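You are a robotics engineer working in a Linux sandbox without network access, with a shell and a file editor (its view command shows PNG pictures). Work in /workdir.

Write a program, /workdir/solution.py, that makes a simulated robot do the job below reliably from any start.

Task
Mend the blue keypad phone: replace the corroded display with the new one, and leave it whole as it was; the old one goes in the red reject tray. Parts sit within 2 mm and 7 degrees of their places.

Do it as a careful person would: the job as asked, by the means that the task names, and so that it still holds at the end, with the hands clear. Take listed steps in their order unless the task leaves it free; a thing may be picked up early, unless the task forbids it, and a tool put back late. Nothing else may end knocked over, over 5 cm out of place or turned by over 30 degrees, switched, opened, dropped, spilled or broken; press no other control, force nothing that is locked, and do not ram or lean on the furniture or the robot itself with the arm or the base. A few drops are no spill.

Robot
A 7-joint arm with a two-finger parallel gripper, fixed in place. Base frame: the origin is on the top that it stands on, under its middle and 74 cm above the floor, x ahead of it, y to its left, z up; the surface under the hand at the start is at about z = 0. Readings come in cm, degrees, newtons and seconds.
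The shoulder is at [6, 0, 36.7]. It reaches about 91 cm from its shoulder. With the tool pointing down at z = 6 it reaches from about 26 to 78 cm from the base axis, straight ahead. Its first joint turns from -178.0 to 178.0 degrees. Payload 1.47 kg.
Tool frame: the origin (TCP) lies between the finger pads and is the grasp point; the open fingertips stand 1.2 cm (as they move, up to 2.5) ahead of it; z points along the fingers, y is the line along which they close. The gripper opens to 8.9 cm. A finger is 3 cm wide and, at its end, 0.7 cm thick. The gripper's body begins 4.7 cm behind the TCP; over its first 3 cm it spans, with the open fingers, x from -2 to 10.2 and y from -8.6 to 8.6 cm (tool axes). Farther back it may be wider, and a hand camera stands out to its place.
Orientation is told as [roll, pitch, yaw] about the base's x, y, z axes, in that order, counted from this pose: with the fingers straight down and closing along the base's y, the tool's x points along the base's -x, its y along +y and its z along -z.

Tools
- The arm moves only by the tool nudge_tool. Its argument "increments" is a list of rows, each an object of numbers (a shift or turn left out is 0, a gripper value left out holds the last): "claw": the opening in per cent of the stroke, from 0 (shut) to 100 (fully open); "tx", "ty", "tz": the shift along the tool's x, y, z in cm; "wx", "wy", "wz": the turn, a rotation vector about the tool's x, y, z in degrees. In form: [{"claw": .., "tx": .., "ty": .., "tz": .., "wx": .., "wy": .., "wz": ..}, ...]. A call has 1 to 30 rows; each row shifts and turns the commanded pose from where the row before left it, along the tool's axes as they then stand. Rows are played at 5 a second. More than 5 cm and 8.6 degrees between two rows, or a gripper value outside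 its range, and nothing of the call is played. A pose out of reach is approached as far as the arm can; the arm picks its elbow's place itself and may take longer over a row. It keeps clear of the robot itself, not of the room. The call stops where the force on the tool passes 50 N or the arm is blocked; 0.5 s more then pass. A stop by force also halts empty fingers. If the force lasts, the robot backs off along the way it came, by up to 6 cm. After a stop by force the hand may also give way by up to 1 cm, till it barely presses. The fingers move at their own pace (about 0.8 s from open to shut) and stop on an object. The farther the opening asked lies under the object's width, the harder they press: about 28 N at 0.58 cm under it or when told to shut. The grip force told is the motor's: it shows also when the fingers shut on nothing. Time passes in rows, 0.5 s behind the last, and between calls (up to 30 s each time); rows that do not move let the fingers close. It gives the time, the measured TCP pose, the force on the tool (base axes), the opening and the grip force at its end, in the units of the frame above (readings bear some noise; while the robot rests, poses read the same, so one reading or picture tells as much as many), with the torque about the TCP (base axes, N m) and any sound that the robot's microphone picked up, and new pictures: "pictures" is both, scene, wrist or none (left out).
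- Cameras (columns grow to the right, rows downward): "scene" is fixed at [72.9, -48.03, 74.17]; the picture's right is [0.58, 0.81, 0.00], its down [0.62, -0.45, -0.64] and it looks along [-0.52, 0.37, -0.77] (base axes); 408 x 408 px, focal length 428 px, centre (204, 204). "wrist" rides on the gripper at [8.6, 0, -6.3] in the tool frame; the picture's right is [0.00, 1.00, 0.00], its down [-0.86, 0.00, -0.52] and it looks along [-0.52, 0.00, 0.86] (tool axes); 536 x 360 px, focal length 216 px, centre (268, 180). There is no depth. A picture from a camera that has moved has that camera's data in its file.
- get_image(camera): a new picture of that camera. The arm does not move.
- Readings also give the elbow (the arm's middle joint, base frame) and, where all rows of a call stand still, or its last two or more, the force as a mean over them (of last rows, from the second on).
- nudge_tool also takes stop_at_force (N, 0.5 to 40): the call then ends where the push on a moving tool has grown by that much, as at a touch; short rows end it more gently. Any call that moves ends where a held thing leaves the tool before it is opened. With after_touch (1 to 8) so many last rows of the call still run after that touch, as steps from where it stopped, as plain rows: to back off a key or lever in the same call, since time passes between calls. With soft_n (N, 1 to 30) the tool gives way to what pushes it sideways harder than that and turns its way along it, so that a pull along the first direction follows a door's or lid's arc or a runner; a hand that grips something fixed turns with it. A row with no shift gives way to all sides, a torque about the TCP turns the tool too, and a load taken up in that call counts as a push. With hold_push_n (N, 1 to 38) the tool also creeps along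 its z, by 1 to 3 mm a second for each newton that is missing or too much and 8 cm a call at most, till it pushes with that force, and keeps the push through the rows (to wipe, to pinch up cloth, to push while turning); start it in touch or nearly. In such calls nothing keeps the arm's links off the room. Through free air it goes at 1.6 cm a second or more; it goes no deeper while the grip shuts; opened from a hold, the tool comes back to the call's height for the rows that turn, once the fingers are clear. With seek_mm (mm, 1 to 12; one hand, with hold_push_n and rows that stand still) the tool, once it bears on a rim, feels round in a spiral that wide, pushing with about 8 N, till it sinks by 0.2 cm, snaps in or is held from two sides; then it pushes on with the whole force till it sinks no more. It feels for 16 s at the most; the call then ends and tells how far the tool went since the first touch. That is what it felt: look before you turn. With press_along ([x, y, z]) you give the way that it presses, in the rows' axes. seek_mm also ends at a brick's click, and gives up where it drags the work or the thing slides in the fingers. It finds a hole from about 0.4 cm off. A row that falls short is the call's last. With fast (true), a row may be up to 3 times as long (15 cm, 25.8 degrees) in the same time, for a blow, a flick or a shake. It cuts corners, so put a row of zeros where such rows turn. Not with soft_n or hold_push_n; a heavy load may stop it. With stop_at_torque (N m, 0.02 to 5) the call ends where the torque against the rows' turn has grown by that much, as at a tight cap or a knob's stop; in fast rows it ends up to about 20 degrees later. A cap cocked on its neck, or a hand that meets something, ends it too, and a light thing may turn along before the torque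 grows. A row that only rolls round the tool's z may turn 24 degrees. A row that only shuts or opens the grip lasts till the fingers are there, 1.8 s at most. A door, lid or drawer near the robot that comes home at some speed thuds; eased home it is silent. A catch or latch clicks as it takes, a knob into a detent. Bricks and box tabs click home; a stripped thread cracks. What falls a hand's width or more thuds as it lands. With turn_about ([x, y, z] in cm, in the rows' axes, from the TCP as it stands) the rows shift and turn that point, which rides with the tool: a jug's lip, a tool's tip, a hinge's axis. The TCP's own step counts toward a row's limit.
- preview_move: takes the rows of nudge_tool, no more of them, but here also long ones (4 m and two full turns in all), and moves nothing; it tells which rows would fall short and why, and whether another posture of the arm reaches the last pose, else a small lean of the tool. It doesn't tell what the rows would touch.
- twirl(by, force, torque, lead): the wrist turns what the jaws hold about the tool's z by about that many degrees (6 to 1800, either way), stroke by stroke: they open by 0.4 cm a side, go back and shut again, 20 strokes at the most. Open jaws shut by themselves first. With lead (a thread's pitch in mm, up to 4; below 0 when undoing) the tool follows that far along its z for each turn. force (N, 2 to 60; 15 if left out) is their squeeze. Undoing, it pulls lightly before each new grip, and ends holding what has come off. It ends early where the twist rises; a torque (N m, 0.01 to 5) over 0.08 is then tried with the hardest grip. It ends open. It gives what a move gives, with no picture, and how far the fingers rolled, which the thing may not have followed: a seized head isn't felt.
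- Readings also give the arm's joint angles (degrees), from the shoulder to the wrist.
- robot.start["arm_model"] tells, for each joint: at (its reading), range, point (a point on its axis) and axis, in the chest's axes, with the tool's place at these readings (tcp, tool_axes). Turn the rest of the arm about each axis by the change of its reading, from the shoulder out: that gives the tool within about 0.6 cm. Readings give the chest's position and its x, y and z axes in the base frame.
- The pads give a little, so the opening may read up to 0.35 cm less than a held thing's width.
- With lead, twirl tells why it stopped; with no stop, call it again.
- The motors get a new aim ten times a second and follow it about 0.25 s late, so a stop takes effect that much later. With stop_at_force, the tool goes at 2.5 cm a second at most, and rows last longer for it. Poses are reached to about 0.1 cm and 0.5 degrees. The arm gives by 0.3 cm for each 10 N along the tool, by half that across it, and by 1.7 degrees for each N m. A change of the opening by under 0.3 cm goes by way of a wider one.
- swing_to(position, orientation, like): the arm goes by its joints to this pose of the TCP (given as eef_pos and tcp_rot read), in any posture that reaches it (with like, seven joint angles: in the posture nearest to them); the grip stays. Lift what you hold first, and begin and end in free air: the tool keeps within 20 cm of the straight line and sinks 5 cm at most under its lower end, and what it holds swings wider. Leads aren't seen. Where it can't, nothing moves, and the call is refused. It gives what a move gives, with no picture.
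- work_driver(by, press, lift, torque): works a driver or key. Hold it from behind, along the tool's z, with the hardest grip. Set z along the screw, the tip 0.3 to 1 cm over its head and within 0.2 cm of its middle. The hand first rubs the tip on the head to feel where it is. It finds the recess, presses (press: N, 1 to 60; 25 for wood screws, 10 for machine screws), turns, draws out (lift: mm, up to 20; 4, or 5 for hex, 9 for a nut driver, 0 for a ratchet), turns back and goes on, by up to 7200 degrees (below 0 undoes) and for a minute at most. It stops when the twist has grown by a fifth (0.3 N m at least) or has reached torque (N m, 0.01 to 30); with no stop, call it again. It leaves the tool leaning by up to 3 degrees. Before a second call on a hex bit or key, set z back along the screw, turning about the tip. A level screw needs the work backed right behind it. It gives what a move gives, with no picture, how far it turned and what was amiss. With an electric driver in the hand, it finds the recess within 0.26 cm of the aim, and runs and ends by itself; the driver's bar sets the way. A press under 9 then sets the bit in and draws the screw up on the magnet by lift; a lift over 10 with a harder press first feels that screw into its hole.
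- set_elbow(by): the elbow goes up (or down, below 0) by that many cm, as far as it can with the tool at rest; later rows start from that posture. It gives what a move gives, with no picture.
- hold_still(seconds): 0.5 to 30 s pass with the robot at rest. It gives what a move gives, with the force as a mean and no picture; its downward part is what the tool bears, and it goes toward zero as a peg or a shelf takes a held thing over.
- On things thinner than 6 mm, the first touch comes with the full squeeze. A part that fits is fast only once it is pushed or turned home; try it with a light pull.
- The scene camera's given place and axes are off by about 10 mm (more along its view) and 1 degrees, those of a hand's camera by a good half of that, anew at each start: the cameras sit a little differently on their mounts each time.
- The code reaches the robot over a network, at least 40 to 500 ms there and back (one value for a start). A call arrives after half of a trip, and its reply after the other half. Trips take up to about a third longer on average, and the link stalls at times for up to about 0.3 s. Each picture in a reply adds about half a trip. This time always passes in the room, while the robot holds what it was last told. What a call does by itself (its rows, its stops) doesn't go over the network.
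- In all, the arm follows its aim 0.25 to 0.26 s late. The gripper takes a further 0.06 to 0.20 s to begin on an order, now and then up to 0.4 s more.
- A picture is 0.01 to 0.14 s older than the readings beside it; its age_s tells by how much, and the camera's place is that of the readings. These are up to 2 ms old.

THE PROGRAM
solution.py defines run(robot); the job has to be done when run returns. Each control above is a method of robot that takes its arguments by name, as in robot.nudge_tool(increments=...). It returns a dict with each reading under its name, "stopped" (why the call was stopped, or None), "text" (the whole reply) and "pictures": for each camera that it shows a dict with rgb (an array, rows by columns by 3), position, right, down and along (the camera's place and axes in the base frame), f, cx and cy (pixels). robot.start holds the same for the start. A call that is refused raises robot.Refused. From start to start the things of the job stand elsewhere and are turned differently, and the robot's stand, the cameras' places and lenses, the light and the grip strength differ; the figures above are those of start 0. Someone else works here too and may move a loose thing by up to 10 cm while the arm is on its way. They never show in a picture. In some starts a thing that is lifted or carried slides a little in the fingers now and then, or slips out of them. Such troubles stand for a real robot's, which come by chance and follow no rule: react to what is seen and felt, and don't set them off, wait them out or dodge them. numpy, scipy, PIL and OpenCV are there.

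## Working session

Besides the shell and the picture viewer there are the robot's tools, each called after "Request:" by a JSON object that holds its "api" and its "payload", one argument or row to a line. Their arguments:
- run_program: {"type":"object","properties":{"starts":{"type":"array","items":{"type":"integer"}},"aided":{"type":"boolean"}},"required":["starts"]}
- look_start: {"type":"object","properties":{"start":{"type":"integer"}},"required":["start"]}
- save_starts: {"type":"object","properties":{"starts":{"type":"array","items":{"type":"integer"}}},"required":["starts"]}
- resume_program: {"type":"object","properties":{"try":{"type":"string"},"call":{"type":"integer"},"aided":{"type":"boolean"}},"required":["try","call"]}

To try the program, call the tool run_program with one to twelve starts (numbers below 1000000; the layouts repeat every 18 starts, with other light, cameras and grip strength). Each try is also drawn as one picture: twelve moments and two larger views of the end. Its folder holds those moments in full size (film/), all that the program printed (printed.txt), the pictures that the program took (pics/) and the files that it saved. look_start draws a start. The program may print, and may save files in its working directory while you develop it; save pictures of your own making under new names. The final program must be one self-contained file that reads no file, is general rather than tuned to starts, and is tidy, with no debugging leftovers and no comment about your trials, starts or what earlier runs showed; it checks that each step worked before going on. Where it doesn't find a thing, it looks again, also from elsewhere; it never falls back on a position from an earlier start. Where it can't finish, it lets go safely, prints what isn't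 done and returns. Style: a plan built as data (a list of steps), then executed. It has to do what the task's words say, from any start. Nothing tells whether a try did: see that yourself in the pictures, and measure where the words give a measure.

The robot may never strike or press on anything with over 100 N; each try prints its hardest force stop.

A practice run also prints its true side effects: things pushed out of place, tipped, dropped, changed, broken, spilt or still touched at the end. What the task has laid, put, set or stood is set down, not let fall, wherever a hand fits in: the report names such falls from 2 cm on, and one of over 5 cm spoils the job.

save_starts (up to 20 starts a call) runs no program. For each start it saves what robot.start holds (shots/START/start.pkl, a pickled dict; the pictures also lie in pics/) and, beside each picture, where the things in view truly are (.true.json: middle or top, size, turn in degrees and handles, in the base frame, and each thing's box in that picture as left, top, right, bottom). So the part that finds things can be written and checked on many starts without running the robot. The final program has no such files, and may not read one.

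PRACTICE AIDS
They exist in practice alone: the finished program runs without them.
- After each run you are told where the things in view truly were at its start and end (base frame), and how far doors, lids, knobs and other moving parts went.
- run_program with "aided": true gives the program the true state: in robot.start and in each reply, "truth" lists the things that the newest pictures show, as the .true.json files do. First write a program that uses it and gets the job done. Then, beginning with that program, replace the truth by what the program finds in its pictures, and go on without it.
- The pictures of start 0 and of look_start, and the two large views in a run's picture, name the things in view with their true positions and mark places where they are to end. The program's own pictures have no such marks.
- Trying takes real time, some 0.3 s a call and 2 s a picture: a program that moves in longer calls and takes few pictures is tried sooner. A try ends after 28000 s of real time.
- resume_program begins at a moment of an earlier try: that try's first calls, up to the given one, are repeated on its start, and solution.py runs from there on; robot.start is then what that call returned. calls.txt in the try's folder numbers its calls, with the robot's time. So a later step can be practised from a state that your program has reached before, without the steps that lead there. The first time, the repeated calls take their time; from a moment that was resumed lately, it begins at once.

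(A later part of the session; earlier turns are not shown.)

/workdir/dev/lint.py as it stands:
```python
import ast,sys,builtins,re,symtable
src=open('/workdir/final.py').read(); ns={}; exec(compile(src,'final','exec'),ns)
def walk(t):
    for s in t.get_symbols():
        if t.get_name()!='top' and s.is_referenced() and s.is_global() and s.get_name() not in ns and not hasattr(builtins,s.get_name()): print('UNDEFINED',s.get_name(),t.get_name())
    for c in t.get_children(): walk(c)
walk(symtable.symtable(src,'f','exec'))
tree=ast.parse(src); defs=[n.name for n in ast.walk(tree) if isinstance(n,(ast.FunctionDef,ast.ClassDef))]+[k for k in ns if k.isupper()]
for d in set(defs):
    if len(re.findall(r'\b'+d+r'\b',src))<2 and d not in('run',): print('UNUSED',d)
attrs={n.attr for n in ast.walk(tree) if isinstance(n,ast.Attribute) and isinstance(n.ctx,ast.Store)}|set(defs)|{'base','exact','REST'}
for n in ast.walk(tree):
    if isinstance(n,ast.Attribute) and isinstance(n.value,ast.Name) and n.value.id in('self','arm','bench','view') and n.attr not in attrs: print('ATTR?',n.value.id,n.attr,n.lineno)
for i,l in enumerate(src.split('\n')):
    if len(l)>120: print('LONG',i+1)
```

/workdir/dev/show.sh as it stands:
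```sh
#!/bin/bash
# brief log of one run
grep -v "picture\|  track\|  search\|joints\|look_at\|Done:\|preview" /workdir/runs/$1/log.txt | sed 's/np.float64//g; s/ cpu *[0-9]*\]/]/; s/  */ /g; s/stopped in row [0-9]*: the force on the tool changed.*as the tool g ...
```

Request:
{"api": "run_program", "payload": {
  "starts": [12,16,6,0],
  "aided": true
}}

```text
start 12: the program ran to its end; ended at 1922 s after 1341 calls; force stops 0; side effects: none; picture: runs/079_start12/film.png
truly, at the start (base frame, cm): new display middle [1.6, -18.1, 1.6], turned 111.0 degrees; grey inner housing middle [17.7, -24.7, 2.7], turned 135.0 degrees; blue battery cover middle [17.7, -24.7, 3.7], turned 135.0 degrees; tray top [34.8, -41.6, 0.4], turned 99.0 degrees; red reject tray middle [34.8, -41.6, 1.0], turned 99.0 degrees
truly, at the end (base frame, cm): keypad middle [15.8, -22.9, 2.2], turned 135.0 degrees; new display middle [1.6, -18.1, 1.6], turned 111.0 degrees; red circuit board middle [17.9, -24.3, 2.9], turned 136.0 degrees; round speaker middle [20.7, -27.1, 3.0], turned 134.0 degrees; purple keypad-phone battery middle [37.4, -25.9, 1.0], turned 135.0 degrees; phone fascia middle [17.7, -24.7, 2.2], turned 135.0 degrees; grey inner housing middle [26.7, -15.3, 0.8], turned 135.0 degrees; blue battery cover middle [39.0, -26.9, 0.4], turned 135.0 degrees; corroded display middle [19.8, -26.9, 2.2], turned 135.0 degrees; tray top [34.8, -41.6, 0.4], turned 99.0 degrees; small parts board middle [1.6, -18.1, 0.7], turned 111.0 degrees; leaflet middle [1.0, -39.5, 13.3], turned 135.0 degrees; red reject tray middle [34.8, -41.6, 1.0], turned 99.0 degrees
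DROPPED (-0.52 -3.59 4.27 yaw -3.0 tilt 0.3)
TRUE (-0.40 -5.81 0.00 yaw -4.0 tilt 20) TRUE (2.36 -10.54 0.00 yaw -7.0 tilt 0)
Trying again: practice drop.
Trying again: the circuit board does not go into its seat.
Trying again: the circuit board does not go into its seat.
Trying again: the fingers did not close on the circuit board.
Trying again: the fingers did not close on the circuit board.
Trying again: the circuit board does not go into its seat.
Trying again: the circuit board does not go into its seat.
Trying again: the circuit board does not go into its seat.
Trying again: the fingers did not close on the circuit board.
Trying again: the circuit board does not go into its seat.
Trying again: the fingers did not close on the circuit board.
Trying again: the circuit board does not go into its seat.
Stopped: the part slipped out of the fingers.
Not done: put the circuit board back on its pins; see that the speaker lies in its ring; snap the inner housing back; see that the battery lies in its bay; tell; snap the battery cover back; move the hand clear.

start 16: the program ran to its end; ended at 554 s after 522 calls; force stops 0; side effects: none; picture: runs/079_start16/film.png
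truly, at the start (base frame, cm): new display middle [56.5, 7.8, 1.6], turned -32.0 degrees; phone fascia middle [35.0, 10.0, 2.2], turned 0.0 degrees; grey inner housing middle [35.0, 10.0, 2.7], turned 0.0 degrees; blue battery cover middle [35.0, 10.0, 3.7], turned 0.0 degrees; tray top [16.5, 14.2, 0.4], turned 15.0 degrees; leaflet middle [35.0, 32.4, 13.3], turned 0.0 degrees; small parts board middle [56.5, 7.8, 0.7], turned -32.0 degrees; red reject tray middle [16.5, 14.2, 1.0], turned 15.0 degrees
truly, at the end (base frame, cm): new display middle [56.5, 7.8, 1.6], turned -32.0 degrees; phone fascia middle [35.0, 10.0, 2.2], turned 0.0 degrees; grey inner housing middle [35.0, 10.0, 2.7], turned 0.0 degrees; blue battery cover middle [35.0, 10.0, 3.7], turned 0.0 degrees; tray top [16.5, 14.2, 0.4], turned 15.0 degrees; leaflet middle [35.0, 32.4, 13.3], turned 0.0 degrees; red reject tray middle [16.5, 14.2, 1.0], turned 15.0 degrees; small parts board middle [56.5, 7.8, 0.7], turned -32.0 degrees
DROPPED (-0.42 -4.54 3.64 yaw -2.9 tilt 0.4)
TRUE (-0.66 -5.48 0.00 yaw -0.2 tilt 20) TRUE (0.53 -9.88 0.00 yaw 1.8 tilt 0)
Trying again: practice drop.
Trying again: the circuit board does not lie in its seat.
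Trying again: the circuit board does not lie in its seat.
END TRUE (1.86 0.01 3.30 yaw -0.2 tilt 0) TRUE (0.06 0.02 1.90 yaw -0.2 tilt 0)

start 6: the program ran to its end; ended at 1521 s after 1183 calls; force stops 0; side effects: none; picture: runs/079_start6/film.png
truly, at the start (base frame, cm): new display middle [20.7, -2.5, 1.6], turned -123.0 degrees; phone fascia middle [24.7, 10.6, 2.2], turned -135.0 degrees; grey inner housing middle [24.7, 10.6, 2.7], turned -135.0 degrees; blue battery cover middle [24.7, 10.6, 3.7], turned -135.0 degrees; tray top [37.9, 19.9, 0.4], turned -143.0 degrees; red reject tray middle [37.9, 19.9, 1.0], turned -143.0 degrees; leaflet middle [40.6, -5.2, 13.3], turned -135.0 degrees; small parts board middle [20.7, -2.5, 0.7], turned -123.0 degrees
truly, at the end (base frame, cm): new display middle [20.7, -2.5, 1.6], turned -123.0 degrees; purple keypad-phone battery middle [31.9, 30.6, 1.0], turned -135.0 degrees; phone fascia middle [24.7, 10.6, 2.2], turned -135.0 degrees; grey inner housing middle [24.7, 10.6, 2.7], turned -135.0 degrees; blue battery cover middle [33.4, 32.1, 0.4], turned -134.0 degrees; tray top [37.9, 19.9, 0.4], turned -143.0 degrees; red reject tray middle [37.9, 19.9, 1.0], turned -143.0 degrees; small parts board middle [20.7, -2.5, 0.7], turned -123.0 degrees; leaflet middle [40.6, -5.2, 13.3], turned -135.0 degrees
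DROPPED (-0.45 -3.89 3.78 yaw 2.2 tilt 0.1)
TRUE (-0.36 -4.94 0.00 yaw -0.1 tilt 29) TRUE (0.05 -11.16 0.00 yaw 8.9 tilt 0)
Trying again: practice drop.
Trying again: the fingers did not close on the circuit board.
Trying again: the battery has not come to its place.
Trying again: the battery has not come to its place.
Trying again: the battery has not come to its place.
Trying again: the battery has not come to its place.
Trying again: the battery has not come to its place.
Trying again: the battery has not come to its place.
Trying again: the battery has not come to its place.
Stopped: the battery has not come to its place.
Not done: see that the battery lies in its bay; tell; snap the battery cover back; move the hand clear.

start 0: the program ran to its end; ended at 631 s after 570 calls; force stops 0; side effects: none; picture: runs/079_start0/film.png
truly, at the start (base frame, cm): new display middle [54.2, -9.5, 1.6], turned 17.0 degrees; phone fascia middle [35.0, -10.0, 2.2], turned 0.0 degrees; grey inner housing middle [35.0, -10.0, 2.7], turned 0.0 degrees; blue battery cover middle [35.0, -10.0, 3.7], turned 0.0 degrees; tray top [16.5, -15.5, 0.4], turned -7.0 degrees; red reject tray middle [16.5, -15.5, 1.0], turned -7.0 degrees; small parts board middle [54.2, -9.5, 0.7], turned 17.0 degrees; leaflet middle [36.0, 11.2, 13.3], turned 0.0 degrees
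truly, at the end (base frame, cm): new display middle [54.2, -9.5, 1.6], turned 17.0 degrees; grey inner housing middle [35.0, -10.0, 2.7], turned 0.0 degrees; blue battery cover middle [35.0, -10.0, 3.7], turned 0.0 degrees; tray top [16.5, -15.5, 0.4], turned -7.0 degrees; leaflet middle [36.0, 11.2, 13.3], turned 0.0 degrees; small parts board middle [54.2, -9.5, 0.7], turned 17.0 degrees; red reject tray middle [16.5, -15.5, 1.0], turned -7.0 degrees
DROPPED (0.24 -4.34 3.84 yaw 0.1 tilt 0.4)
TRUE (0.26 -5.44 0.50 yaw -1.6 tilt 14) TRUE (3.01 -9.97 0.00 yaw 22.4 tilt 0)
Trying again: practice drop.
Trying again: the inner housing is not where it was.
Trying again: the battery does not go into its seat.
END TRUE (1.83 0.05 3.30 yaw -1.6 tilt 0) TRUE (0.03 0.07 1.90 yaw -0.6 tilt 0)
```

```bash
cd /workdir; dev/show.sh 079_start12 190 | awk '/choose circuit board OnBase/{f=1} f' | head -32; echo; dev/show.sh 079_start6 190 | awk '/in seat battery/{f=1} f' | head -22
```

```text
[ 292 c181] choose circuit board OnBase ((4.5, -0.35, 0, 0, False, 0, 0, False, 0.0, 0), 5.5, 'psi 20', 'OnBase')
[ 296 c184] noted circuit board (-0.02 -0.26 2.50 yaw 0.6 tilt 0.0) TRUE (0.17 -0.29 2.40 yaw 1.0 tilt 3)
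[ 301 c186] feel False F 2.5 miss [-0.11 0.08 0.11] None
[ 306 c190] reach_in False [-0.02 0.07 0.04 0. 0.1 -0.17]
[ 306 c191] close_up [ 0. 0.03 0.01 -0. -0.01 -0.06] vs seen False in tool [ 0.01 0.04 -1.97 0.18 -0. 179.77] w 5.52
[ 308 c192] opening 3.9 4.47
[ 316 c196] carried to (1.93 -13.54 1.70 yaw -0.1 tilt 0.0) at (2.06 -13.68 3.50 yaw 0.3 tilt 0.1)
[ 319 c197] feel True F 2.5 miss [-0.02 0.01 0.14] (1.91 -13.53 1.84 yaw -0.2 tilt 0.0)
[ 322 c200] noted circuit board (1.96 -13.49 1.70 yaw -0.2 tilt 0.0) TRUE (2.08 -13.51 1.70 yaw -0.0 tilt 0)
[ 322 c200] choose circuit board InPhone ((4.5, -0.15, 0, 0, False, 0, 0, False, 1.0, 0), 5.5, 'psi -10', 'InPhone')
[ 326 c203] noted circuit board (1.96 -13.47 1.70 yaw -0.2 tilt 0.0) TRUE (2.08 -13.51 1.70 yaw -0.0 tilt 0)
[ 330 c205] feel False F 2.5 miss [-0. 0.1 0.26] None
[ 333 c207] reach_in False [ 0.07 0. -0.02 -0. 0.1 0.48]
[ 334 c208] opening 3.9 4.53
[ 343 c213] carried to (-0.00 0.00 2.50 yaw 0.0 tilt 0.0) at (-0.04 0.03 3.81 yaw -0.3 tilt 0.1)
[ 343 c214] close_up [-0.04 0.05 0. 0.01 -0.01 0.19] vs seen [-0.06 0.31 1.31 0.01 0.1 -0.68] in tool [ -0.03 -0.05 -2.24 -0.02 -0.01 -179.81] w 4.53
[ 346 c216] lined [-0.02 0. 0.09 0.01 0.1 0.22]
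[ 348 c217] sink True F 2.5 z 5.01
[ 348 c217] miss [0.1 0.28 0.27] [-0.07 0.04 0.27 0.01 0.1 0.22]
[ 350 c219] close_up [ 0.02 0.02 0. 0.01 -0.01 -0.09] vs seen [-0.08 -0. 0.94 0.01 0.09 0.13] in tool [ -0.05 -0.07 -2.23 -0.04 -0.02 -179.9 ] w 4.53
[ 353 c221] lined [ 0. -0.03 -0.03 0.01 0.09 0.13]
[ 355 c222] sink True F 2.5 z 5.01
[ 355 c222] miss [0.03 0.28 0.27] [-0.02 -0.01 0.27 0.01 0.09 0.13]
[ 357 c224] close_up [ 0.05 0.02 0.01 0.01 -0.02 -0. ] vs seen [ 0.02 0.04 1.01 -0.08 -0.53 0.13] in tool [ -0.11 -0.09 -2.23 -0.07 -0.03 -179.9 ] w 4.53
[ 370 c232] lined [ 0.01 0.02 -0.08 0.12 0.37 0.13]
[ 372 c233] sink True F 2.5 z 5.01
[ 372 c233] miss [0.1 0.32 0.28] [0.09 0.02 0.28 0.12 0.37 0.13]
[ 373 c235] close_up [-0.05 -0.04 0. 0.01 -0.02 0.01] vs seen [ 0.09 -0.01 0.93 0.13 0.25 0.14] in tool [ -0.06 -0.05 -2.22 -0.1 -0.04 -179.89] w 4.53
[ 385 c242] lined [-0.02 0. 0.07 0.13 0.25 0.14]
[ 387 c243] sink True F 2.5 z 5.01
[ 387 c243] miss [0.16 0.31 0.28] [-0.16 -0.01 0.28 0.13 0.25 0.14]
[ 389 c245] close_up [-0.06 -0.02 0. 0.01 -0.01 -0.03] vs seen [-0.13 -0.04 0.93 0.14 0.33 0.12] in tool [ -0.01 -0.03 -2.22 -0.13 -0.06 -179.91] w 4.45

[ 416 c284] in seat battery False TRUE (-19.04 -9.16 0.80 yaw 0.9 tilt 0)
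[ 428 c294] noted battery (-19.04 -9.17 0.70 yaw 0.9 tilt 0.0) TRUE (-19.04 -9.16 0.80 yaw 0.9 tilt 0)
[ 432 c295] choose battery InPhone ((3.8, 0.15, 0, 0, False, 0, 0, False, 0.0, 0), 4.8, 'psi -4', 'OnBase')
[ 437 c299] noted battery (-19.03 -9.17 0.70 yaw 0.9 tilt 0.0) TRUE (-19.04 -9.16 0.80 yaw 0.9 tilt 0)
[ 441 c301] feel False F 2.5 miss [ 0.01 -0.06 0.1 ] None
[ 446 c305] reach_in False [-0.01 -0.06 -0.07 0. 0.3 -0.25]
[ 448 c306] opening 3.1999999999999997 3.78
[ 453 c309] carried to (-19.09 -9.01 0.80 yaw 0.1 tilt 0.0) at (-19.06 -9.06 3.01 yaw 0.1 tilt 0.3)
[ 456 c310] feel True F 2.5 miss [ 0.02 -0.07 -0.09] (-19.06 -9.07 0.71 yaw 0.0 tilt 0.4)
[ 459 c313] noted battery (-19.06 -9.14 0.70 yaw -0.1 tilt 0.0) TRUE (-19.11 -9.08 0.80 yaw -0.1 tilt 0)
[ 459 c313] choose battery InPhone ((3.8, 0.15, 0, 0, False, 0, 0, False, 0.0, 0), 4.8, 'psi -5', 'OnBase')
[ 463 c316] noted battery (-19.06 -9.11 0.70 yaw -0.0 tilt 0.0) TRUE (-19.11 -9.08 0.80 yaw -0.1 tilt 0)
[ 467 c318] feel False F 2.5 miss [-0.01 -0.02 0.14] None
[ 468 c319] reach_in False [ 0.09 -0.06 0.01 0.4 -0.2 -0.14]
[ 470 c320] opening 3.1999999999999997 3.78
[ 476 c323] carried to (-19.09 -9.01 0.80 yaw 0.1 tilt 0.0) at (-19.08 -9.03 2.99 yaw 0.0 tilt 0.4)
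[ 479 c324] feel True F 2.5 miss [ 0.01 0.06 -0.1 ] (-19.08 -8.95 0.70 yaw 0.0 tilt 0.1)
[ 482 c327] noted battery (-19.12 -9.01 0.70 yaw -0.2 tilt 0.0) TRUE (-19.11 -8.94 0.80 yaw -0.1 tilt 0)
[ 482 c327] choose battery InPhone ((3.8, 0.15, 0, 0, False, 0, 0, False, 0.0, 0), 4.8, 'psi -5', 'OnBase')
[ 486 c330] noted battery (-19.12 -9.01 0.70 yaw -0.0 tilt 0.0) TRUE (-19.11 -8.94 0.80 yaw -0.1 tilt 0)
[ 490 c332] feel False F 2.5 miss [-0.04 0.05 0.21] None
[ 493 c335] reach_in False [ 0.05 0.05 0.02 0.1 0.2 -0.02]
```

```bash
cd /workdir; ls; wc -l src/*; ls runs | tail -8; cat dev/build.sh; cat dev/drop4.py
```

```text
a.png
b.png
dev
final.py
m_2.png
m_scene.png
m_wrist.png
pics
runs
shots
solution.py
src
start0
  206 src/p1.py
  324 src/p2.py
  299 src/p3.py
  386 src/p4.py
  635 src/p5.py
 1850 total
078_start17
078_start3
078_start6
078_start9
079_start0
079_start12
079_start16
079_start6
#!/bin/bash
cd /workdir; cat src/p[1-5].py > final.py
if [ "$1" = final ]; then cp final.py solution.py; else cat final.py dev/wrap.py "$@" > solution.py; fi
python -c "import ast;ast.parse(open('solution.py').read())" && wc -l final.py
python dev/lint.py

# practice only: let the housing go over the phone's edge, then see whether the recovery copes
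_D = dict(n=0)
_carry = Mender.carry
def carry(m, target):
    part = m.load.part
    if _D['n'] and part is m.bench.housing:
        _D['n'] -= 1
        rng = np.random.default_rng(int(abs(m.scene_view.frame[0, 3]) * 1000))
        spot = m.bench.phone.frame @ pose(rng.uniform(-1.5, 1.5), -rng.uniform(3.2, 4.6), 2.6, yaw=rng.uniform(-4, 4))
        over = m.bench.over(spot @ inverse(m.load.held), m.load)
        if over is not None and m.travel(over):
            m.arm.set_opening(7.0)
            print('DROPPED', PF(m.arm.pose @ m.load.held))
            m.look(); print(TR(HOUSING), TR(BATTERY))
            _D['forget'] = 1
            raise Slip('practice drop')
    return _carry(m, target)
Mender.carry = carry
_P = _print
def print(*a):
    log('PRINT', *a)
    if not a[0].startswith('Done'): _P(*a)
def arm_it(m): _D['n'] = 1
def lose(m):
    """lay the battery beside the fixture and forget about it"""
    b = m.bench; bat = b.battery
    rng = np.random.default_rng(int(abs(m.scene_view.frame[1, 3]) * 1000))
    spot = b.phone.frame @ pose(rng.uniform(0, 3), -rng.uniform(9.5, 11.5), 0, yaw=rng.uniform(-25, 25))
    class Here(Target):
        def goals(s): return spot[None]
    bat.frame = b.phone.frame @ bat.seat.frame; bat.sure = bat.seated = True; b.housing.shape = EMPTY_HOUSING
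    m.shift(bat, Here(b, bat))
    bat.frame = bat.seat.seen = bat.seat.tool = None; bat.sure = False
_release = Mender.release
def release(m, *a):
    _release(m, *a)
    if _D.pop('forget', 0): m.bench.housing.shape = HOUSING
Mender.release = release
def tell(m): m.look(); print('END', TR(BATTERY), TR(HOUSING))
PLAN[5:] = [Step('lose', 2, lose), Step('arm', 1, arm_it), PLAN[5]._replace(tries=6), PLAN[6], *PLAN[9:13], Step('tell', 1, tell), *PLAN[13:]]
```

```bash
cd /workdir; cat src/p5*
```

```text
# ---------------------------------------------------------------- the job

PLAIN, SEEN, MADE_OUT, GLIMPSED = 0.68, 0.62, 0.5, 0.4
# How far a thing may be from where it is believed to be: three shifts and three turns.
FLAT = (0.5, 0.5, 0.01, 0.1, 0.1, 3)
LEVEL = (0.8, 0.8, 0.05, 0.3, 0.3, 6)
BETWEEN = (0.2, 0.1, 0.01, 0.1, 0.1, 1)
SLID = (0.6, 0.1, 0.4, 1.5, 8, 1.5)
TIPPED = (0.2, 0.2, 0.1, 8, 8, 1)
NEARBY = (0.3, 0.3, 0.15, 1.5, 1.5, 2.5)
ANYHOW = (0.6, 0.6, 0.6, 8, 8, 6)
# Spots about the aim at which a part is offered to its seat, one after the other.
AROUND = [(0, 0), (0, 0), (0.07, 0), (-0.07, 0), (0, 0.06), (0, -0.06), (0, 0),
          (0.13, 0), (-0.13, 0), (0.06, 0.06), (-0.06, -0.06), (0.06, -0.06), (-0.06, 0.06)]


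class Mender:
    """Finds, takes and puts the parts, and checks each time that it has worked."""

    def __init__(self, robot):
        self.arm, self.bench = Arm(robot), Bench()
        self.first_pose = self.arm.pose
        self.first_view = self.overview = self.arm.mask(View(robot.start["pictures"]["wrist"], self.arm.wrist))
        self.scene_view = View(robot.start["pictures"]["scene"], self.arm.scene)
        self.load = None

    # ---- getting about

    def way_to(self, goal, width, onward=()):
        """A free route to a pose that the arm can follow, together with the legs onward from it, or None."""
        ways = self.bench.ways(self.arm.pose, goal, width, self.load)
        return next((way for way in itertools.islice(ways, 4) if self.arm.can_drive([*way, *onward])), None)

    def drive(self, way):
        self.arm.drive(way, 2.5 if self.load else 4.4)
        self.check_load()

    def travel(self, goal):
        """Go to a pose by a free route; tells whether there was one."""
        way = self.way_to(goal, self.arm.width)
        if way is not None:
            self.drive(way)
        return way is not None

    def regroup(self, bearing):
        """Take the empty hand up into free air, at this bearing if it can get there, and straighten the arm."""
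        self.arm.lift_elbow()
        now = polar(self.arm.pose)
        for station in ([bearing, 34, 32, 0, 0, 0], [now[0], 34, 32, 0, 0, now[5]], now + [0, 3, 16, 0, 0, 0]):
            if self.travel(from_polar(np.array(station))):
                return self.arm.straighten(self.arm.pose)

    def unwind(self):
        if self.arm.is_wound() and not self.load:
            self.regroup(polar(self.arm.pose)[0])

    def check_load(self):
        if self.load and self.arm.width < self.load.grasp.grip.width - 0.4:
            raise Slip("the part is no longer between the fingers")

    # ---- looking

    def look(self):
        view = self.arm.look(0.35)
        if self.bench.leaflet.frame is not None:
            view.hide(self.bench.leaflet.corners(), 2)
        if self.load:
            view.hide(place(self.arm.pose @ self.load.held, self.load.part.shape.edges), 6)
        return view

    def look_at(self, point, height, apart_from=None):
        """A view of a point from the nearest pose that shows it and its surroundings, or None."""
        height, marks = 7 if self.load else height, np.arange(-12, 12.1, 2)
        spots = np.array(list(itertools.product(point[0] + marks, point[1] + marks, [height],
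                                                [0], [0], range(0, 360, 30))))
        tools = twist(spots) @ DOWN
        eyes = tools @ inverse(self.first_pose) @ self.first_view.frame
        around = point + np.array([(x, y, 0) for x in (-4, 0, 4) for y in (-4, 0, 4)])
        pixels = self.first_view.project(around, eye=eyes)
        hidden = 1 - self.first_view.shows(pixels.reshape(-1, 2)).reshape(len(tools), -1).mean(axis=1)
        cost = (np.linalg.norm(eyes[:, :3, 3] - point, axis=1) + 20 * hidden + np.abs(polar(tools)[:, 5]) / 30
                + np.linalg.norm(pixels[:, 4] - self.first_view.centre, axis=1) / 40
                + 2 * np.maximum(0, 24 - polar(tools)[:, 1]))
        usable = self.bench.passable(tools, STROKE, self.load) & (hidden < 0.5)
        if apart_from is not None:
            usable &= np.linalg.norm(eyes[:, :3, 3] - apart_from.frame[:3, 3], axis=1) > 8
        rays = twist(np.c_[np.linspace(point, eyes[usable, :3, 3], 12)[3:].reshape(-1, 3),
                           np.zeros((9 * usable.sum(), 3))])
        usable[usable] = ~collides(rays, [((-1, 1),) * 3], self.bench.obstacles()).reshape(9, -1)[1:].any(axis=0)
        self.unwind()
        for tool in tools[usable][np.argsort(cost[usable])][:40:5]:
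            if self.travel(tool):
                if not self.load:
                    self.arm.set_opening(STROKE)
                view = self.look()
                self.bench.chart(view)
                return view
        return None

    def confirm(self, thing, view):
        """Whether a view shows a thing about where it is believed to be; corrects its pose if so."""
        spread = FLAT if thing.seated else NEARBY if thing.seat else LEVEL
        frame, score = track(thing.shape, thing.frame, [view], spread)
        thing.sure = score > SEEN
        if thing.sure:
            self.note(thing, frame, [view])
        return thing.sure

    def note(self, thing, frame, views):
        """Take a measured pose as the thing's own, made exact in height where it lies flat."""
        bench, flat = self.bench, thing.resting(frame)
        if flat is not None:
            frame = levelled(polish(thing.shape, flat, views, flat, np.array(FLAT)), flat[2, 3])
        if thing.frame is not None and distance(thing.frame, frame) > 0.8:
            thing.failed_grips.clear()
        thing.frame, thing.sure = frame, True
        if thing is bench.new_display and frame[2, 3] == STAND_TOP:
            bench.stand.frame = levelled(frame)

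    def close_up(self, part, expected):
        """Pose of a part between the fingers.  Its expected height and tilt stand unless it has plainly slid."""
        view = self.arm.picture("wrist", 1.0)
        frame, score = track(part.shape, expected, [view], BETWEEN)
        if not part.seated:
            slid, slid_score = track(part.shape, frame, [view], SLID)
            blur = 0.17, 2, 1.5 if part.seat.latches else 2.5
            if slid_score > score + 0.025 and np.abs(offset(expected, slid)[2:5] / blur).max() > 1:
                frame, score = slid, slid_score
        if score < MADE_OUT:
            raise Trouble(f"the {part.name} cannot be made out between the fingers")
        return frame

    def candidates(self, thing, view, heights, spread, count):
        """Poses of a thing that a view suggests, best first.  Neither the tray nor a look-alike is taken for it."""
        tray = self.bench.tray
        if view is None:
            return []
        if thing is not tray and thing.shape.clue == tray.shape.clue:
            view.hide(tray.corners(), 2)
        found = search(thing.shapes[0], view, heights, spread, count)
        if thing.frame is not None:
            found += [track(thing.shape, thing.frame, [view], spread)]
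            found += [fit for shape in thing.shapes[1:] for fit in search_near(shape, view, thing.frame, spread)]
        if thing.shape in LOOK_ALIKE:
            found = [fit for fit in found if fit[1] > quality(LOOK_ALIKE[thing.shape], fit[0], [view])]
        return sorted(found, key=lambda fit: -fit[1])

    def likely_spots(self, thing, heights):
        """Points to look at for a thing, and from how high: its last place, hints from afar, then all around."""
        if thing.frame is not None:
            yield thing.frame[:3, 3], 10
        afar = self.arm.picture("scene")
        if self.bench.leaflet.frame is not None:
            afar.hide(self.bench.leaflet.corners(), 2)
        for view in (afar, self.overview):
            for frame, score in search(thing.shapes[0], view, heights, LEVEL, 2)[:1]:
                if score > GLIMPSED:
                    yield frame[:3, 3], 10
        for spot in ((0, 0), (17, 3), (-20, 0), (0, -12), (-20, -12), (17, -12), (20, 14), (-35, 0), (30, 0)):
            yield place(self.bench.phone.frame, np.array([[*spot, 0]]))[0], 18

    def pin_down(self, thing, frames, views, spread):
        """Whether close views bear out one of these poses.  Notes it if so; a flat one wins a near tie."""
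        frame, score, shape = best_fit((*track(shape, frame, views, spread), shape)
                                       for shape in thing.shapes for frame in frames)
        if score <= SEEN:
            return False
        thing.shape = shape
        for share in (1, 1, 0.5):
            frame, score = track(thing.shape, frame, views, np.multiply(spread, share))
        flat, flat_score = best_fit(track(thing.shape, levelled(frame, level), views, LEVEL) for level in thing.levels)
        self.note(thing, flat if flat_score > score - 0.05 else frame, views)
        return True

    def find(self, thing):
        """Search for a thing until two close views agree on its pose."""
        heights, spread = ((0, 0.6, 1.3, 2.0, 2.7, 3.5), ANYHOW) if thing.seat else ((0,), LEVEL)
        for point, height in self.likely_spots(thing, heights):
            for _ in range(3):
                first = self.look_at(point, height)
                found = self.candidates(thing, first, heights, spread, 3)
                if not found or found[0][1] < GLIMPSED:
                    break
                moved = np.linalg.norm(found[0][0][:2, 3] - point[:2])
                point, was_close, height = found[0][0][:3, 3], height == 10 and moved < 4, 10
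                if was_close:
                    second = self.look_at(point, height, first)
                    again = self.candidates(thing, second, heights, spread, 2)
                    frames = [frame for frame, _ in found + again]
                    frames += [crossing([frames[0], frame], [first, second]) for frame, _ in again[:1]]
                    if self.pin_down(thing, frames, [first, second] if second else [first], spread):
                        return
                    break
        raise Lost(f"the {thing.name} was not found")

    # ---- the first look round

    def rise_over(self, point):
        """Go above a point, higher than anything on the bench, with the arm straight and the camera outward."""
        arm, start, goal = self.arm, polar(self.arm.pose), polar(pose(*point) @ DOWN)
        over = np.r_[goal[0], max(goal[1], 31), 32, 0, 0, 0]
        self.drive(legs([start, np.r_[start[0], max(start[1], 31), max(start[2], 32), start[3:]]]))
        if not (arm.is_wound() and arm.straighten(from_polar(over))):
            up = polar(arm.pose)
            self.drive(legs([up, np.r_[over[:2], up[2:]], over]))

    def scan_from(self, point):
        """Look around from high above a point for the phone and the leaflet."""
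        bench, arm = self.bench, self.arm
        self.rise_over(point)
        overhead = arm.pose
        for turn in (0, 70, -70):
            arm.move(overhead @ pose(yaw=turn), 4)
            view = arm.look()
            for thing in (bench.phone, bench.leaflet):
                found = search(thing.shape, view, [0], LEVEL, 4) if thing.frame is None else []
                if found and found[0][1] > PLAIN:
                    thing.frame = levelled(found[0][0])
                    if thing is bench.phone:
                        self.overview = view
                        view.learn_table(thing.frame)
                        self.scene_view.learn_table(thing.frame)
            if bench.phone.frame is not None and bench.leaflet.frame is not None:
                return

    def find_phone(self):
        """Look for the phone where the first pictures hint at it, then in the middle of the scene."""
        hints = [hint for view in (self.first_view, self.scene_view) for hint in search(PHONE, view, [0], LEVEL, 2)]
        points = [frame[:3, 3] for frame, score in sorted(hints, key=lambda hint: -hint[1])[:1] if score > SEEN]
        for point in points + [self.scene_view.lift(self.scene_view.centre[None], 0)[0]]:
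            self.scan_from(point)
            if self.bench.phone.frame is not None:
                return
        raise Lost("the phone was not found")

    def survey(self):
        """Measure the phone closely, the camera's own error with it, and chart the free table around it."""
        bench, views = self.bench, [self.overview]
        self.unwind()
        bearing, radius = polar(bench.phone.frame @ DOWN)[:2]
        for aside, out, height, turn in ((0, 5, 19, 0), (-2, 2, 11, 90), (0, 2, 9, 0), (2, 2, 11, -90)):
            station = np.array([bearing + np.degrees(aside / radius), max(radius, 22) + out, height, 0, 0, turn])
            if self.travel(from_polar(station)):
                views.append(self.arm.look())
        phone = calibrate(views, bench.phone.frame)
        if len(views) < 3 or quality(PHONE, phone, views) < SEEN:
            raise Trouble("the phone could not be measured")
        bench.phone.frame = max((phone, phone @ pose(yaw=180)),
                                key=lambda frame: quality(COVER, frame @ bench.cover.seat.frame, views[1:]))
        for part in (bench.cover, bench.housing, bench.board, bench.old_display):
            part.frame = bench.phone.frame @ part.seat.frame
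            part.sure = part.seated = True
        if bench.leaflet.frame is not None:
            bench.leaflet.frame = levelled(track(LEAFLET, bench.leaflet.frame, views, LEVEL)[0])
        for view in views:
            bench.chart(view)
            if bench.leaflet.frame is not None:
                view.hide(bench.leaflet.corners(), 2)

    def locate(self, name):
        self.find(getattr(self.bench, name))

    # ---- taking

    def options(self, part, target):
        """Grasps that might do, best first, each with the place to bring the part to: the target or a halfway stop."""
        options, halfway, flat = [], self.resting_place(part), part.lies_flat()
        for cost, grasp in self.bench.free_grasps(part, part.frame):
            tool = self.bench.phone.frame @ part.seat.frame @ inverse(grasp.held)
            if part.seated:
                cost += 10 * (abs(polar(tool)[5]) > 110) + 20 * (not fits_phone(grasp.grip))
            if not target.exact or (flat and fits_phone(grasp.grip) and tool[:3, 0] @ part.seat.tool[:3, 0] > 0):
                options.append((cost, grasp, target))
            if not isinstance(target, type(halfway)):
                options.append((cost + 7, grasp, halfway))
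        return [option[1:] for option in sorted(options, key=lambda option: option[0])]

    def choose(self, part, target):
        """The best grasp and stop with which the part can be taken and brought on, and the way to it; or None."""
        bench, arm, goals, tries = self.bench, self.arm, {}, 0
        for grasp, stop in self.options(part, target):
            tool, load = part.frame @ grasp.frame, Load(part, grasp, grasp.held)
            clear = bench.over(tool, load, tool[:3, 2])
            if clear is None or not bench.passable((tool @ BACK)[None], grasp.opening, None)[0]:
< truncated lines 287-321 >
...e_up(part, part.frame), tool
        part.seated = False
        arm.set_opening(grip.width - 0.6)
        if not -0.35 < arm.width - grip.width < 0.45:
            arm.set_opening(grasp.opening)
            raise Trouble(f"the fingers did not close on the {part.name}")
        self.load = Load(part, grasp, pose(x=-miss[0], z=-miss[2]) @ grasp.held)
        part.failed_grips.clear()
        clear = self.bench.over(arm.pose, self.load, tool[:3, 2])
        arm.move(arm.pose @ pose(z=-1.0), 0.12)
        self.check_load()
        if clear is not None:
            arm.move(clear, 0.5)

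    # ---- putting

    def carry(self, target):
        """Bring the load over the best free goal of the target; gives that goal."""
        self.load.part.frame = self.arm.pose @ self.load.held
        for goal, over in itertools.islice(target.approaches(target.goals(), self.load), 6):
            if self.travel(over):
                return goal
        raise Trouble(f"there is no way to carry the {self.load.part.name} to its place")

    def put(self, target):
        """Set the load down at the target, where things may have been moved meanwhile, and let go of it."""
        bench, part = self.bench, self.load.part
        for _ in range(3):
            goal = self.carry(target)
            if target.base is bench.tray:
                before = bench.tray.frame
                if not self.confirm(bench.tray, self.look()):
                    self.find(bench.tray)
                if distance(before, bench.tray.frame) > 0.5:
                    continue
            tool = goal @ inverse(self.load.held)
            touched = self.arm.feel(tool, SINK, 0.6)
            self.check_load()
            if touched and self.arm.pose[2, 3] < tool[2, 3] + 0.7:
                self.release()
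                self.arm.move(self.arm.pose @ BACK, 0.7)
                self.confirm(part, self.look())
                return
            self.arm.move(raised(tool, CRUISE + 0.2))
            for thing in [target.base] if target.base else [bench.tray, bench.new_display]:
                if thing is not part:
                    self.find(thing)
        raise Trouble(f"the {part.name} could not be set down")

    def release(self, push=0.0):
        part, grasp, held = self.load
        part.frame, self.load = self.arm.pose @ held, None
        self.arm.set_opening(grasp.opening, push)

    def fit(self, target):
        """Put the load into its seat in the phone, and check that it lies there as it did, and has latched."""
        arm, part = self.arm, self.load.part
        wanted = arm.latches + part.seat.latches
        self.carry(target)
        self.insert(target)
        if part.seat.latches and arm.latches < wanted:
            arm.sink(0.7, 12)
        self.release(0.15 * part.seat.latches)
        part.frame = self.close_up(part, part.seat.seen)
        aside, above, _ = target.miss(part.frame)
        arm.move(arm.pose @ BACK, 0.7)
        self.confirm(part, self.look())
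        if not part.seat.latches:
            part.seated = aside < 0.13 and -0.3 < above < 0.11
        elif aside < 0.25 and above < 0.6:
            part.seated = arm.latches >= wanted or self.press_home(part, wanted)
        if not part.seated:
            raise Trouble(f"the {part.name} does not lie in its seat")

    def insert(self, target):
        """Lower the load into its seat, at the aim and then at spots around it, until it goes all the way.

        The housing is offered only once: where it stops short, its rim may have tipped the board.
        """
        arm, (part, grasp, _) = self.arm, self.load
        clear, play = (1.0, 0.35) if part.seat.latches else (0.5, 0.07)
        for aside in AROUND[:1] if part is self.bench.housing else AROUND:
            held = inverse(arm.pose) @ self.close_up(part, arm.pose @ self.load.held)
            self.load, goal = Load(part, grasp, held), part.seat.seen @ pose(*aside)
            tools = raised(target.goals() @ inverse(held) @ pose(y=held[1, 3]), 0.15)
            if not self.bench.has_room(tools, part, grasp.grip.width, grasp.opening)[0]:
                raise Trouble(f"the {part.name} has slid too far in the fingers")
            arm.line_up(raised(goal, clear), held)
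            arm.sink(clear + 0.4)
            self.check_load()
            above_rib = arm.pose[2, 3] - fingertip(grasp.grip.width) - goal[2, 3] - part.seat.rib
            if min(target.miss(arm.pose @ held)[2], above_rib) < play:
                return
            arm.move(raised(arm.pose, clear + 0.2), 0.15)
        raise Trouble(f"the {part.name} does not go into its seat")

    def press_home(self, part, wanted):
        """Press a part down with the shut fingertips; tells whether the wanted count of latches is then reached."""
        arm, top = self.arm, part.shape.solids[:, 2, 1].max()
        tool = min((part.seat.seen @ pose(z=top + fingertip(0), yaw=side) @ DOWN for side in (0, 180)),
                   key=lambda tool: abs(polar(tool)[5]))
        if self.travel(raised(tool, 2.0)):
            arm.set_opening(0)
            for force in (20, 32):
                if arm.latches < wanted:
                    arm.feel(tool, SINK, 1.6, force)
            arm.move(raised(tool, 2.0))
        return arm.latches >= wanted

    # ---- mishaps

    def resting_place(self, part):
        return (OnBase if part.base else OnTable)(self.bench, part)

    def lay_down(self):
        """Lower the load where it is until it rests on something, and let go."""
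        self.arm.feel(raised(self.arm.pose, -(self.arm.pose @ self.load.held)[2, 3]), SINK, 0.3)
        self.release()

    def shove(self, part):
        """Slide a part that cannot be gripped where it lies away from what it leans on or lies next to."""
        arm = self.arm
        for stroke in itertools.islice(self.bench.shoves(part), 12):
            way = self.way_to(raised(stroke[0], 5), arm.width, [stroke[:1], stroke[1:]])
            if way is not None:
                self.drive(way)
                arm.set_opening(0)
                if arm.feel(stroke[0], SINK, 0):
                    arm.move(raised(arm.pose, 0.2))
                arm.play(arm.rows(line(arm.pose, stroke[-1] @ inverse(stroke[0]) @ arm.pose, 0.3)), stop_at_force=6)
                return arm.move(raised(arm.pose, 5), 0.7)

    def make_room(self, part):
        """Help a part that cannot be gripped: take the housing away from beside the board, or slide the part."""
        housing = self.bench.housing
        part.failed_grips.clear()
        crowded = part is self.bench.board and collides(part.frame, BOARD.solids, boxes(*housing.solids()), 1.5)[0]
        if not (crowded and part.frame[2, 3] < 1.5 and self.shift(housing, Aside(self.bench, housing))):
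            self.shove(part)

    def back_off(self):
        """Draw the empty hand back along its axis until it is clear of everything."""
        tools = self.arm.pose @ twist(np.outer(np.arange(0, 4.1, 0.5), [0, 0, -1, 0, 0, 0]))
        self.arm.move(tools[np.argmax([*self.bench.passable(tools[:-1], self.arm.width, None), True])], 0.7)

    def work_free(self):
        """Ease a blocked arm some way outward, up and back toward upright, by whatever path has room."""
        now = polar(self.arm.pose)
        relief = np.r_[0, 6, 10, -now[3:5], -np.clip(now[5], -40, 40)]
        for shares in RANDOM.uniform(size=(30, 6)):
            leg = from_polar(steps(now, now + shares * relief))
            if self.bench.passable(leg, self.arm.width, None).all():
                return self.arm.follow(leg)

    def recover(self, trouble):
        """After a mishap, end with empty fingers above the bench."""
        if self.load:
            part = self.load.part
            try:
                if not isinstance(trouble, Slip):
                    return self.put(self.resting_place(part))
            except Slip:
                pass
            except Trouble:
                with contextlib.suppress(Trouble):
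                    if self.load:
                        self.lay_down()
            if self.load:
                self.release()
            part.frame, part.sure = levelled(part.frame), False
        for _ in range(2):
            with contextlib.suppress(Trouble):
                self.back_off()
                if isinstance(trouble, Blocked):
                    self.work_free()
                return

    # ---- the steps

    def ascertain(self, part):
        if not (part.sure or part.seated):
            self.find(part)

    def shift(self, part, target):
        """Bring a part to the target, or halfway where one grasp will not do for both ends; tells whether it could."""
        self.ascertain(part)
        self.unwind()
        choice = self.choose(part, target)
        if choice is None:
            self.regroup(polar(part.frame @ DOWN)[0])
            choice = self.choose(part, target)
        if choice is None:
            return False
        grasp, way, stop = choice
        if stop is not target:
            part.dead_ends.append(part.frame)
        self.take(part, grasp, way)
        (self.fit if stop.exact else self.put)(stop)
        return True

    def transfer(self, name, destination):
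        """Move a part until it is seen to be at its destination."""
        part = getattr(self.bench, name)
        target = destination(self.bench, part)
        for _ in range(4):
            self.ascertain(part)
            if target.reached():
                return
            stubborn = part.may_slide() and len(part.failed_grips) > 2
            if stubborn or not self.shift(part, target):
                part.sure = False
                if part.may_slide():
                    self.make_room(part)
                raise Trouble(f"there is no way to take hold of the {part.name}")
        raise Trouble(f"the {part.name} has not come to its place")

    def sees_in_seat(self, part):
        """Whether a part is seen to lie flat in its seat, from where the hand is or else from other sides."""
        views, seat = [self.look()], part.seat.seen
        for doubts in range(3):
            if doubts:
                views += filter(None, [self.look_at(seat[:3, 3], 8, views[-1])])
            frame, score = track(part.shape, seat, views[-2:], TIPPED)
            if score > MADE_OUT and distance(frame, seat) < 0.2 and tilt(frame) < 3.5:
                return True
        return False

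    def restore(self, name, holder_name):
        """Put a part that lies loose in another back into it, by way of its resting place, if it has jumped out."""
        part, holder = getattr(self.bench, name), getattr(self.bench, holder_name).seat
        part.seat.seen, part.seat.tool = holder.seen @ inverse(holder.frame) @ part.seat.frame, holder.tool
        for _ in range(4):
            if self.sees_in_seat(part):
                return
            part.seated = part.sure = False
            part.frame = part.seat.seen if part.frame is None else part.frame
            self.transfer(name, type(self.resting_place(part)))
            self.transfer(name, InPhone)
        raise Trouble(f"the {name} does not stay in its seat")

    def gather_battery(self):
        """Get the battery out of the way if it has fallen out of the housing, and can be seen and gripped."""
        housing, battery = self.bench.housing, self.bench.battery
        self.ascertain(housing)
        with contextlib.suppress(Lost):
            if housing.shape is EMPTY_HOUSING:
                self.find(battery)
                if not self.resting_place(battery).reached():
                    self.shift(battery, self.resting_place(battery))

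    def seat_anew(self, name):
        """Take up a part that may have been knocked out of its seat, and put it in again."""
        part = getattr(self.bench, name)
        part.seated = part.sure = False
        self.transfer(name, InPhone)

    def stand_clear(self):
        """Lift the open hand well above the work."""
        station = polar(self.arm.pose)
        self.arm.set_opening(STROKE)
        self.travel(from_polar(np.r_[station[0], max(station[1], 28), max(station[2], 18), 0, 0, 0]))

    def perform(self, step):
        """Do a step, and try it again whatever slips or shifts.  A mishap over the phone calls for its repairs."""
        vain_searches = 0
        for tries_left in reversed(range(step.tries)):
            try:
                return step.action(self, *step.arguments)
            except (Trouble, self.arm.robot.Refused) as trouble:
                site = levelled(self.arm.pose)
                self.recover(trouble)
                vain_searches += isinstance(trouble, Lost)
                if not tries_left or vain_searches == 3:
                    raise
                print(f"Trying again: {trouble}.")
            for repair in step.repairs:
                if distance(site, self.bench.phone.frame) < 11:
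                    self.perform(repair)


Step = namedtuple("Step", "title tries action arguments repairs", defaults=((), ()))
SPEAKER_CHECK = Step("see that the speaker lies in its ring", 8, Mender.restore, ("speaker", "board"))
BATTERY_RESCUE = Step("pick up the battery if it has fallen out", 8, Mender.gather_battery)
HOUSING_OUT = Step("take out the inner housing", 12, Mender.transfer, ("housing", OnTable), [BATTERY_RESCUE])
BOARD_ANEW = Step("put the circuit board on its pins anew", 12, Mender.seat_anew, ("board",))
PLAN = [
    Step("find the phone", 2, Mender.find_phone),
    Step("measure the phone and the room around it", 2, Mender.survey),
    Step("find the new display", 3, Mender.locate, ("new_display",)),
    Step("find the reject tray", 3, Mender.locate, ("tray",)),
    Step("take off the battery cover", 12, Mender.transfer, ("cover", OnTable)),
    HOUSING_OUT,
    Step("lift out the circuit board", 12, Mender.transfer, ("board", OnBase)),
    Step("put the corroded display in the reject tray", 12, Mender.transfer, ("old_display", InTray)),
    Step("seat the new display", 16, Mender.transfer, ("new_display", InPhone)),
    Step("put the circuit board back on its pins", 12, Mender.transfer, ("board", InPhone)),
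    SPEAKER_CHECK,
    Step("snap the inner housing back", 12, Mender.transfer, ("housing", InPhone),
         [BATTERY_RESCUE, HOUSING_OUT, BOARD_ANEW, SPEAKER_CHECK]),
    Step("see that the battery lies in its bay", 8, Mender.restore, ("battery", "housing")),
    Step("snap the battery cover back", 12, Mender.transfer, ("cover", InPhone)),
    Step("move the hand clear", 2, Mender.stand_clear),
]


def run(robot):
    mender = Mender(robot)
    for index, step in enumerate(PLAN):
        try:
            mender.perform(step)
        except (Trouble, robot.Refused) as trouble:
            print(f"Stopped: {trouble}.")
            print("Not done:", "; ".join(later.title for later in PLAN[index:]) + ".")
            return
        print(f"Done: {step.title}.")
```

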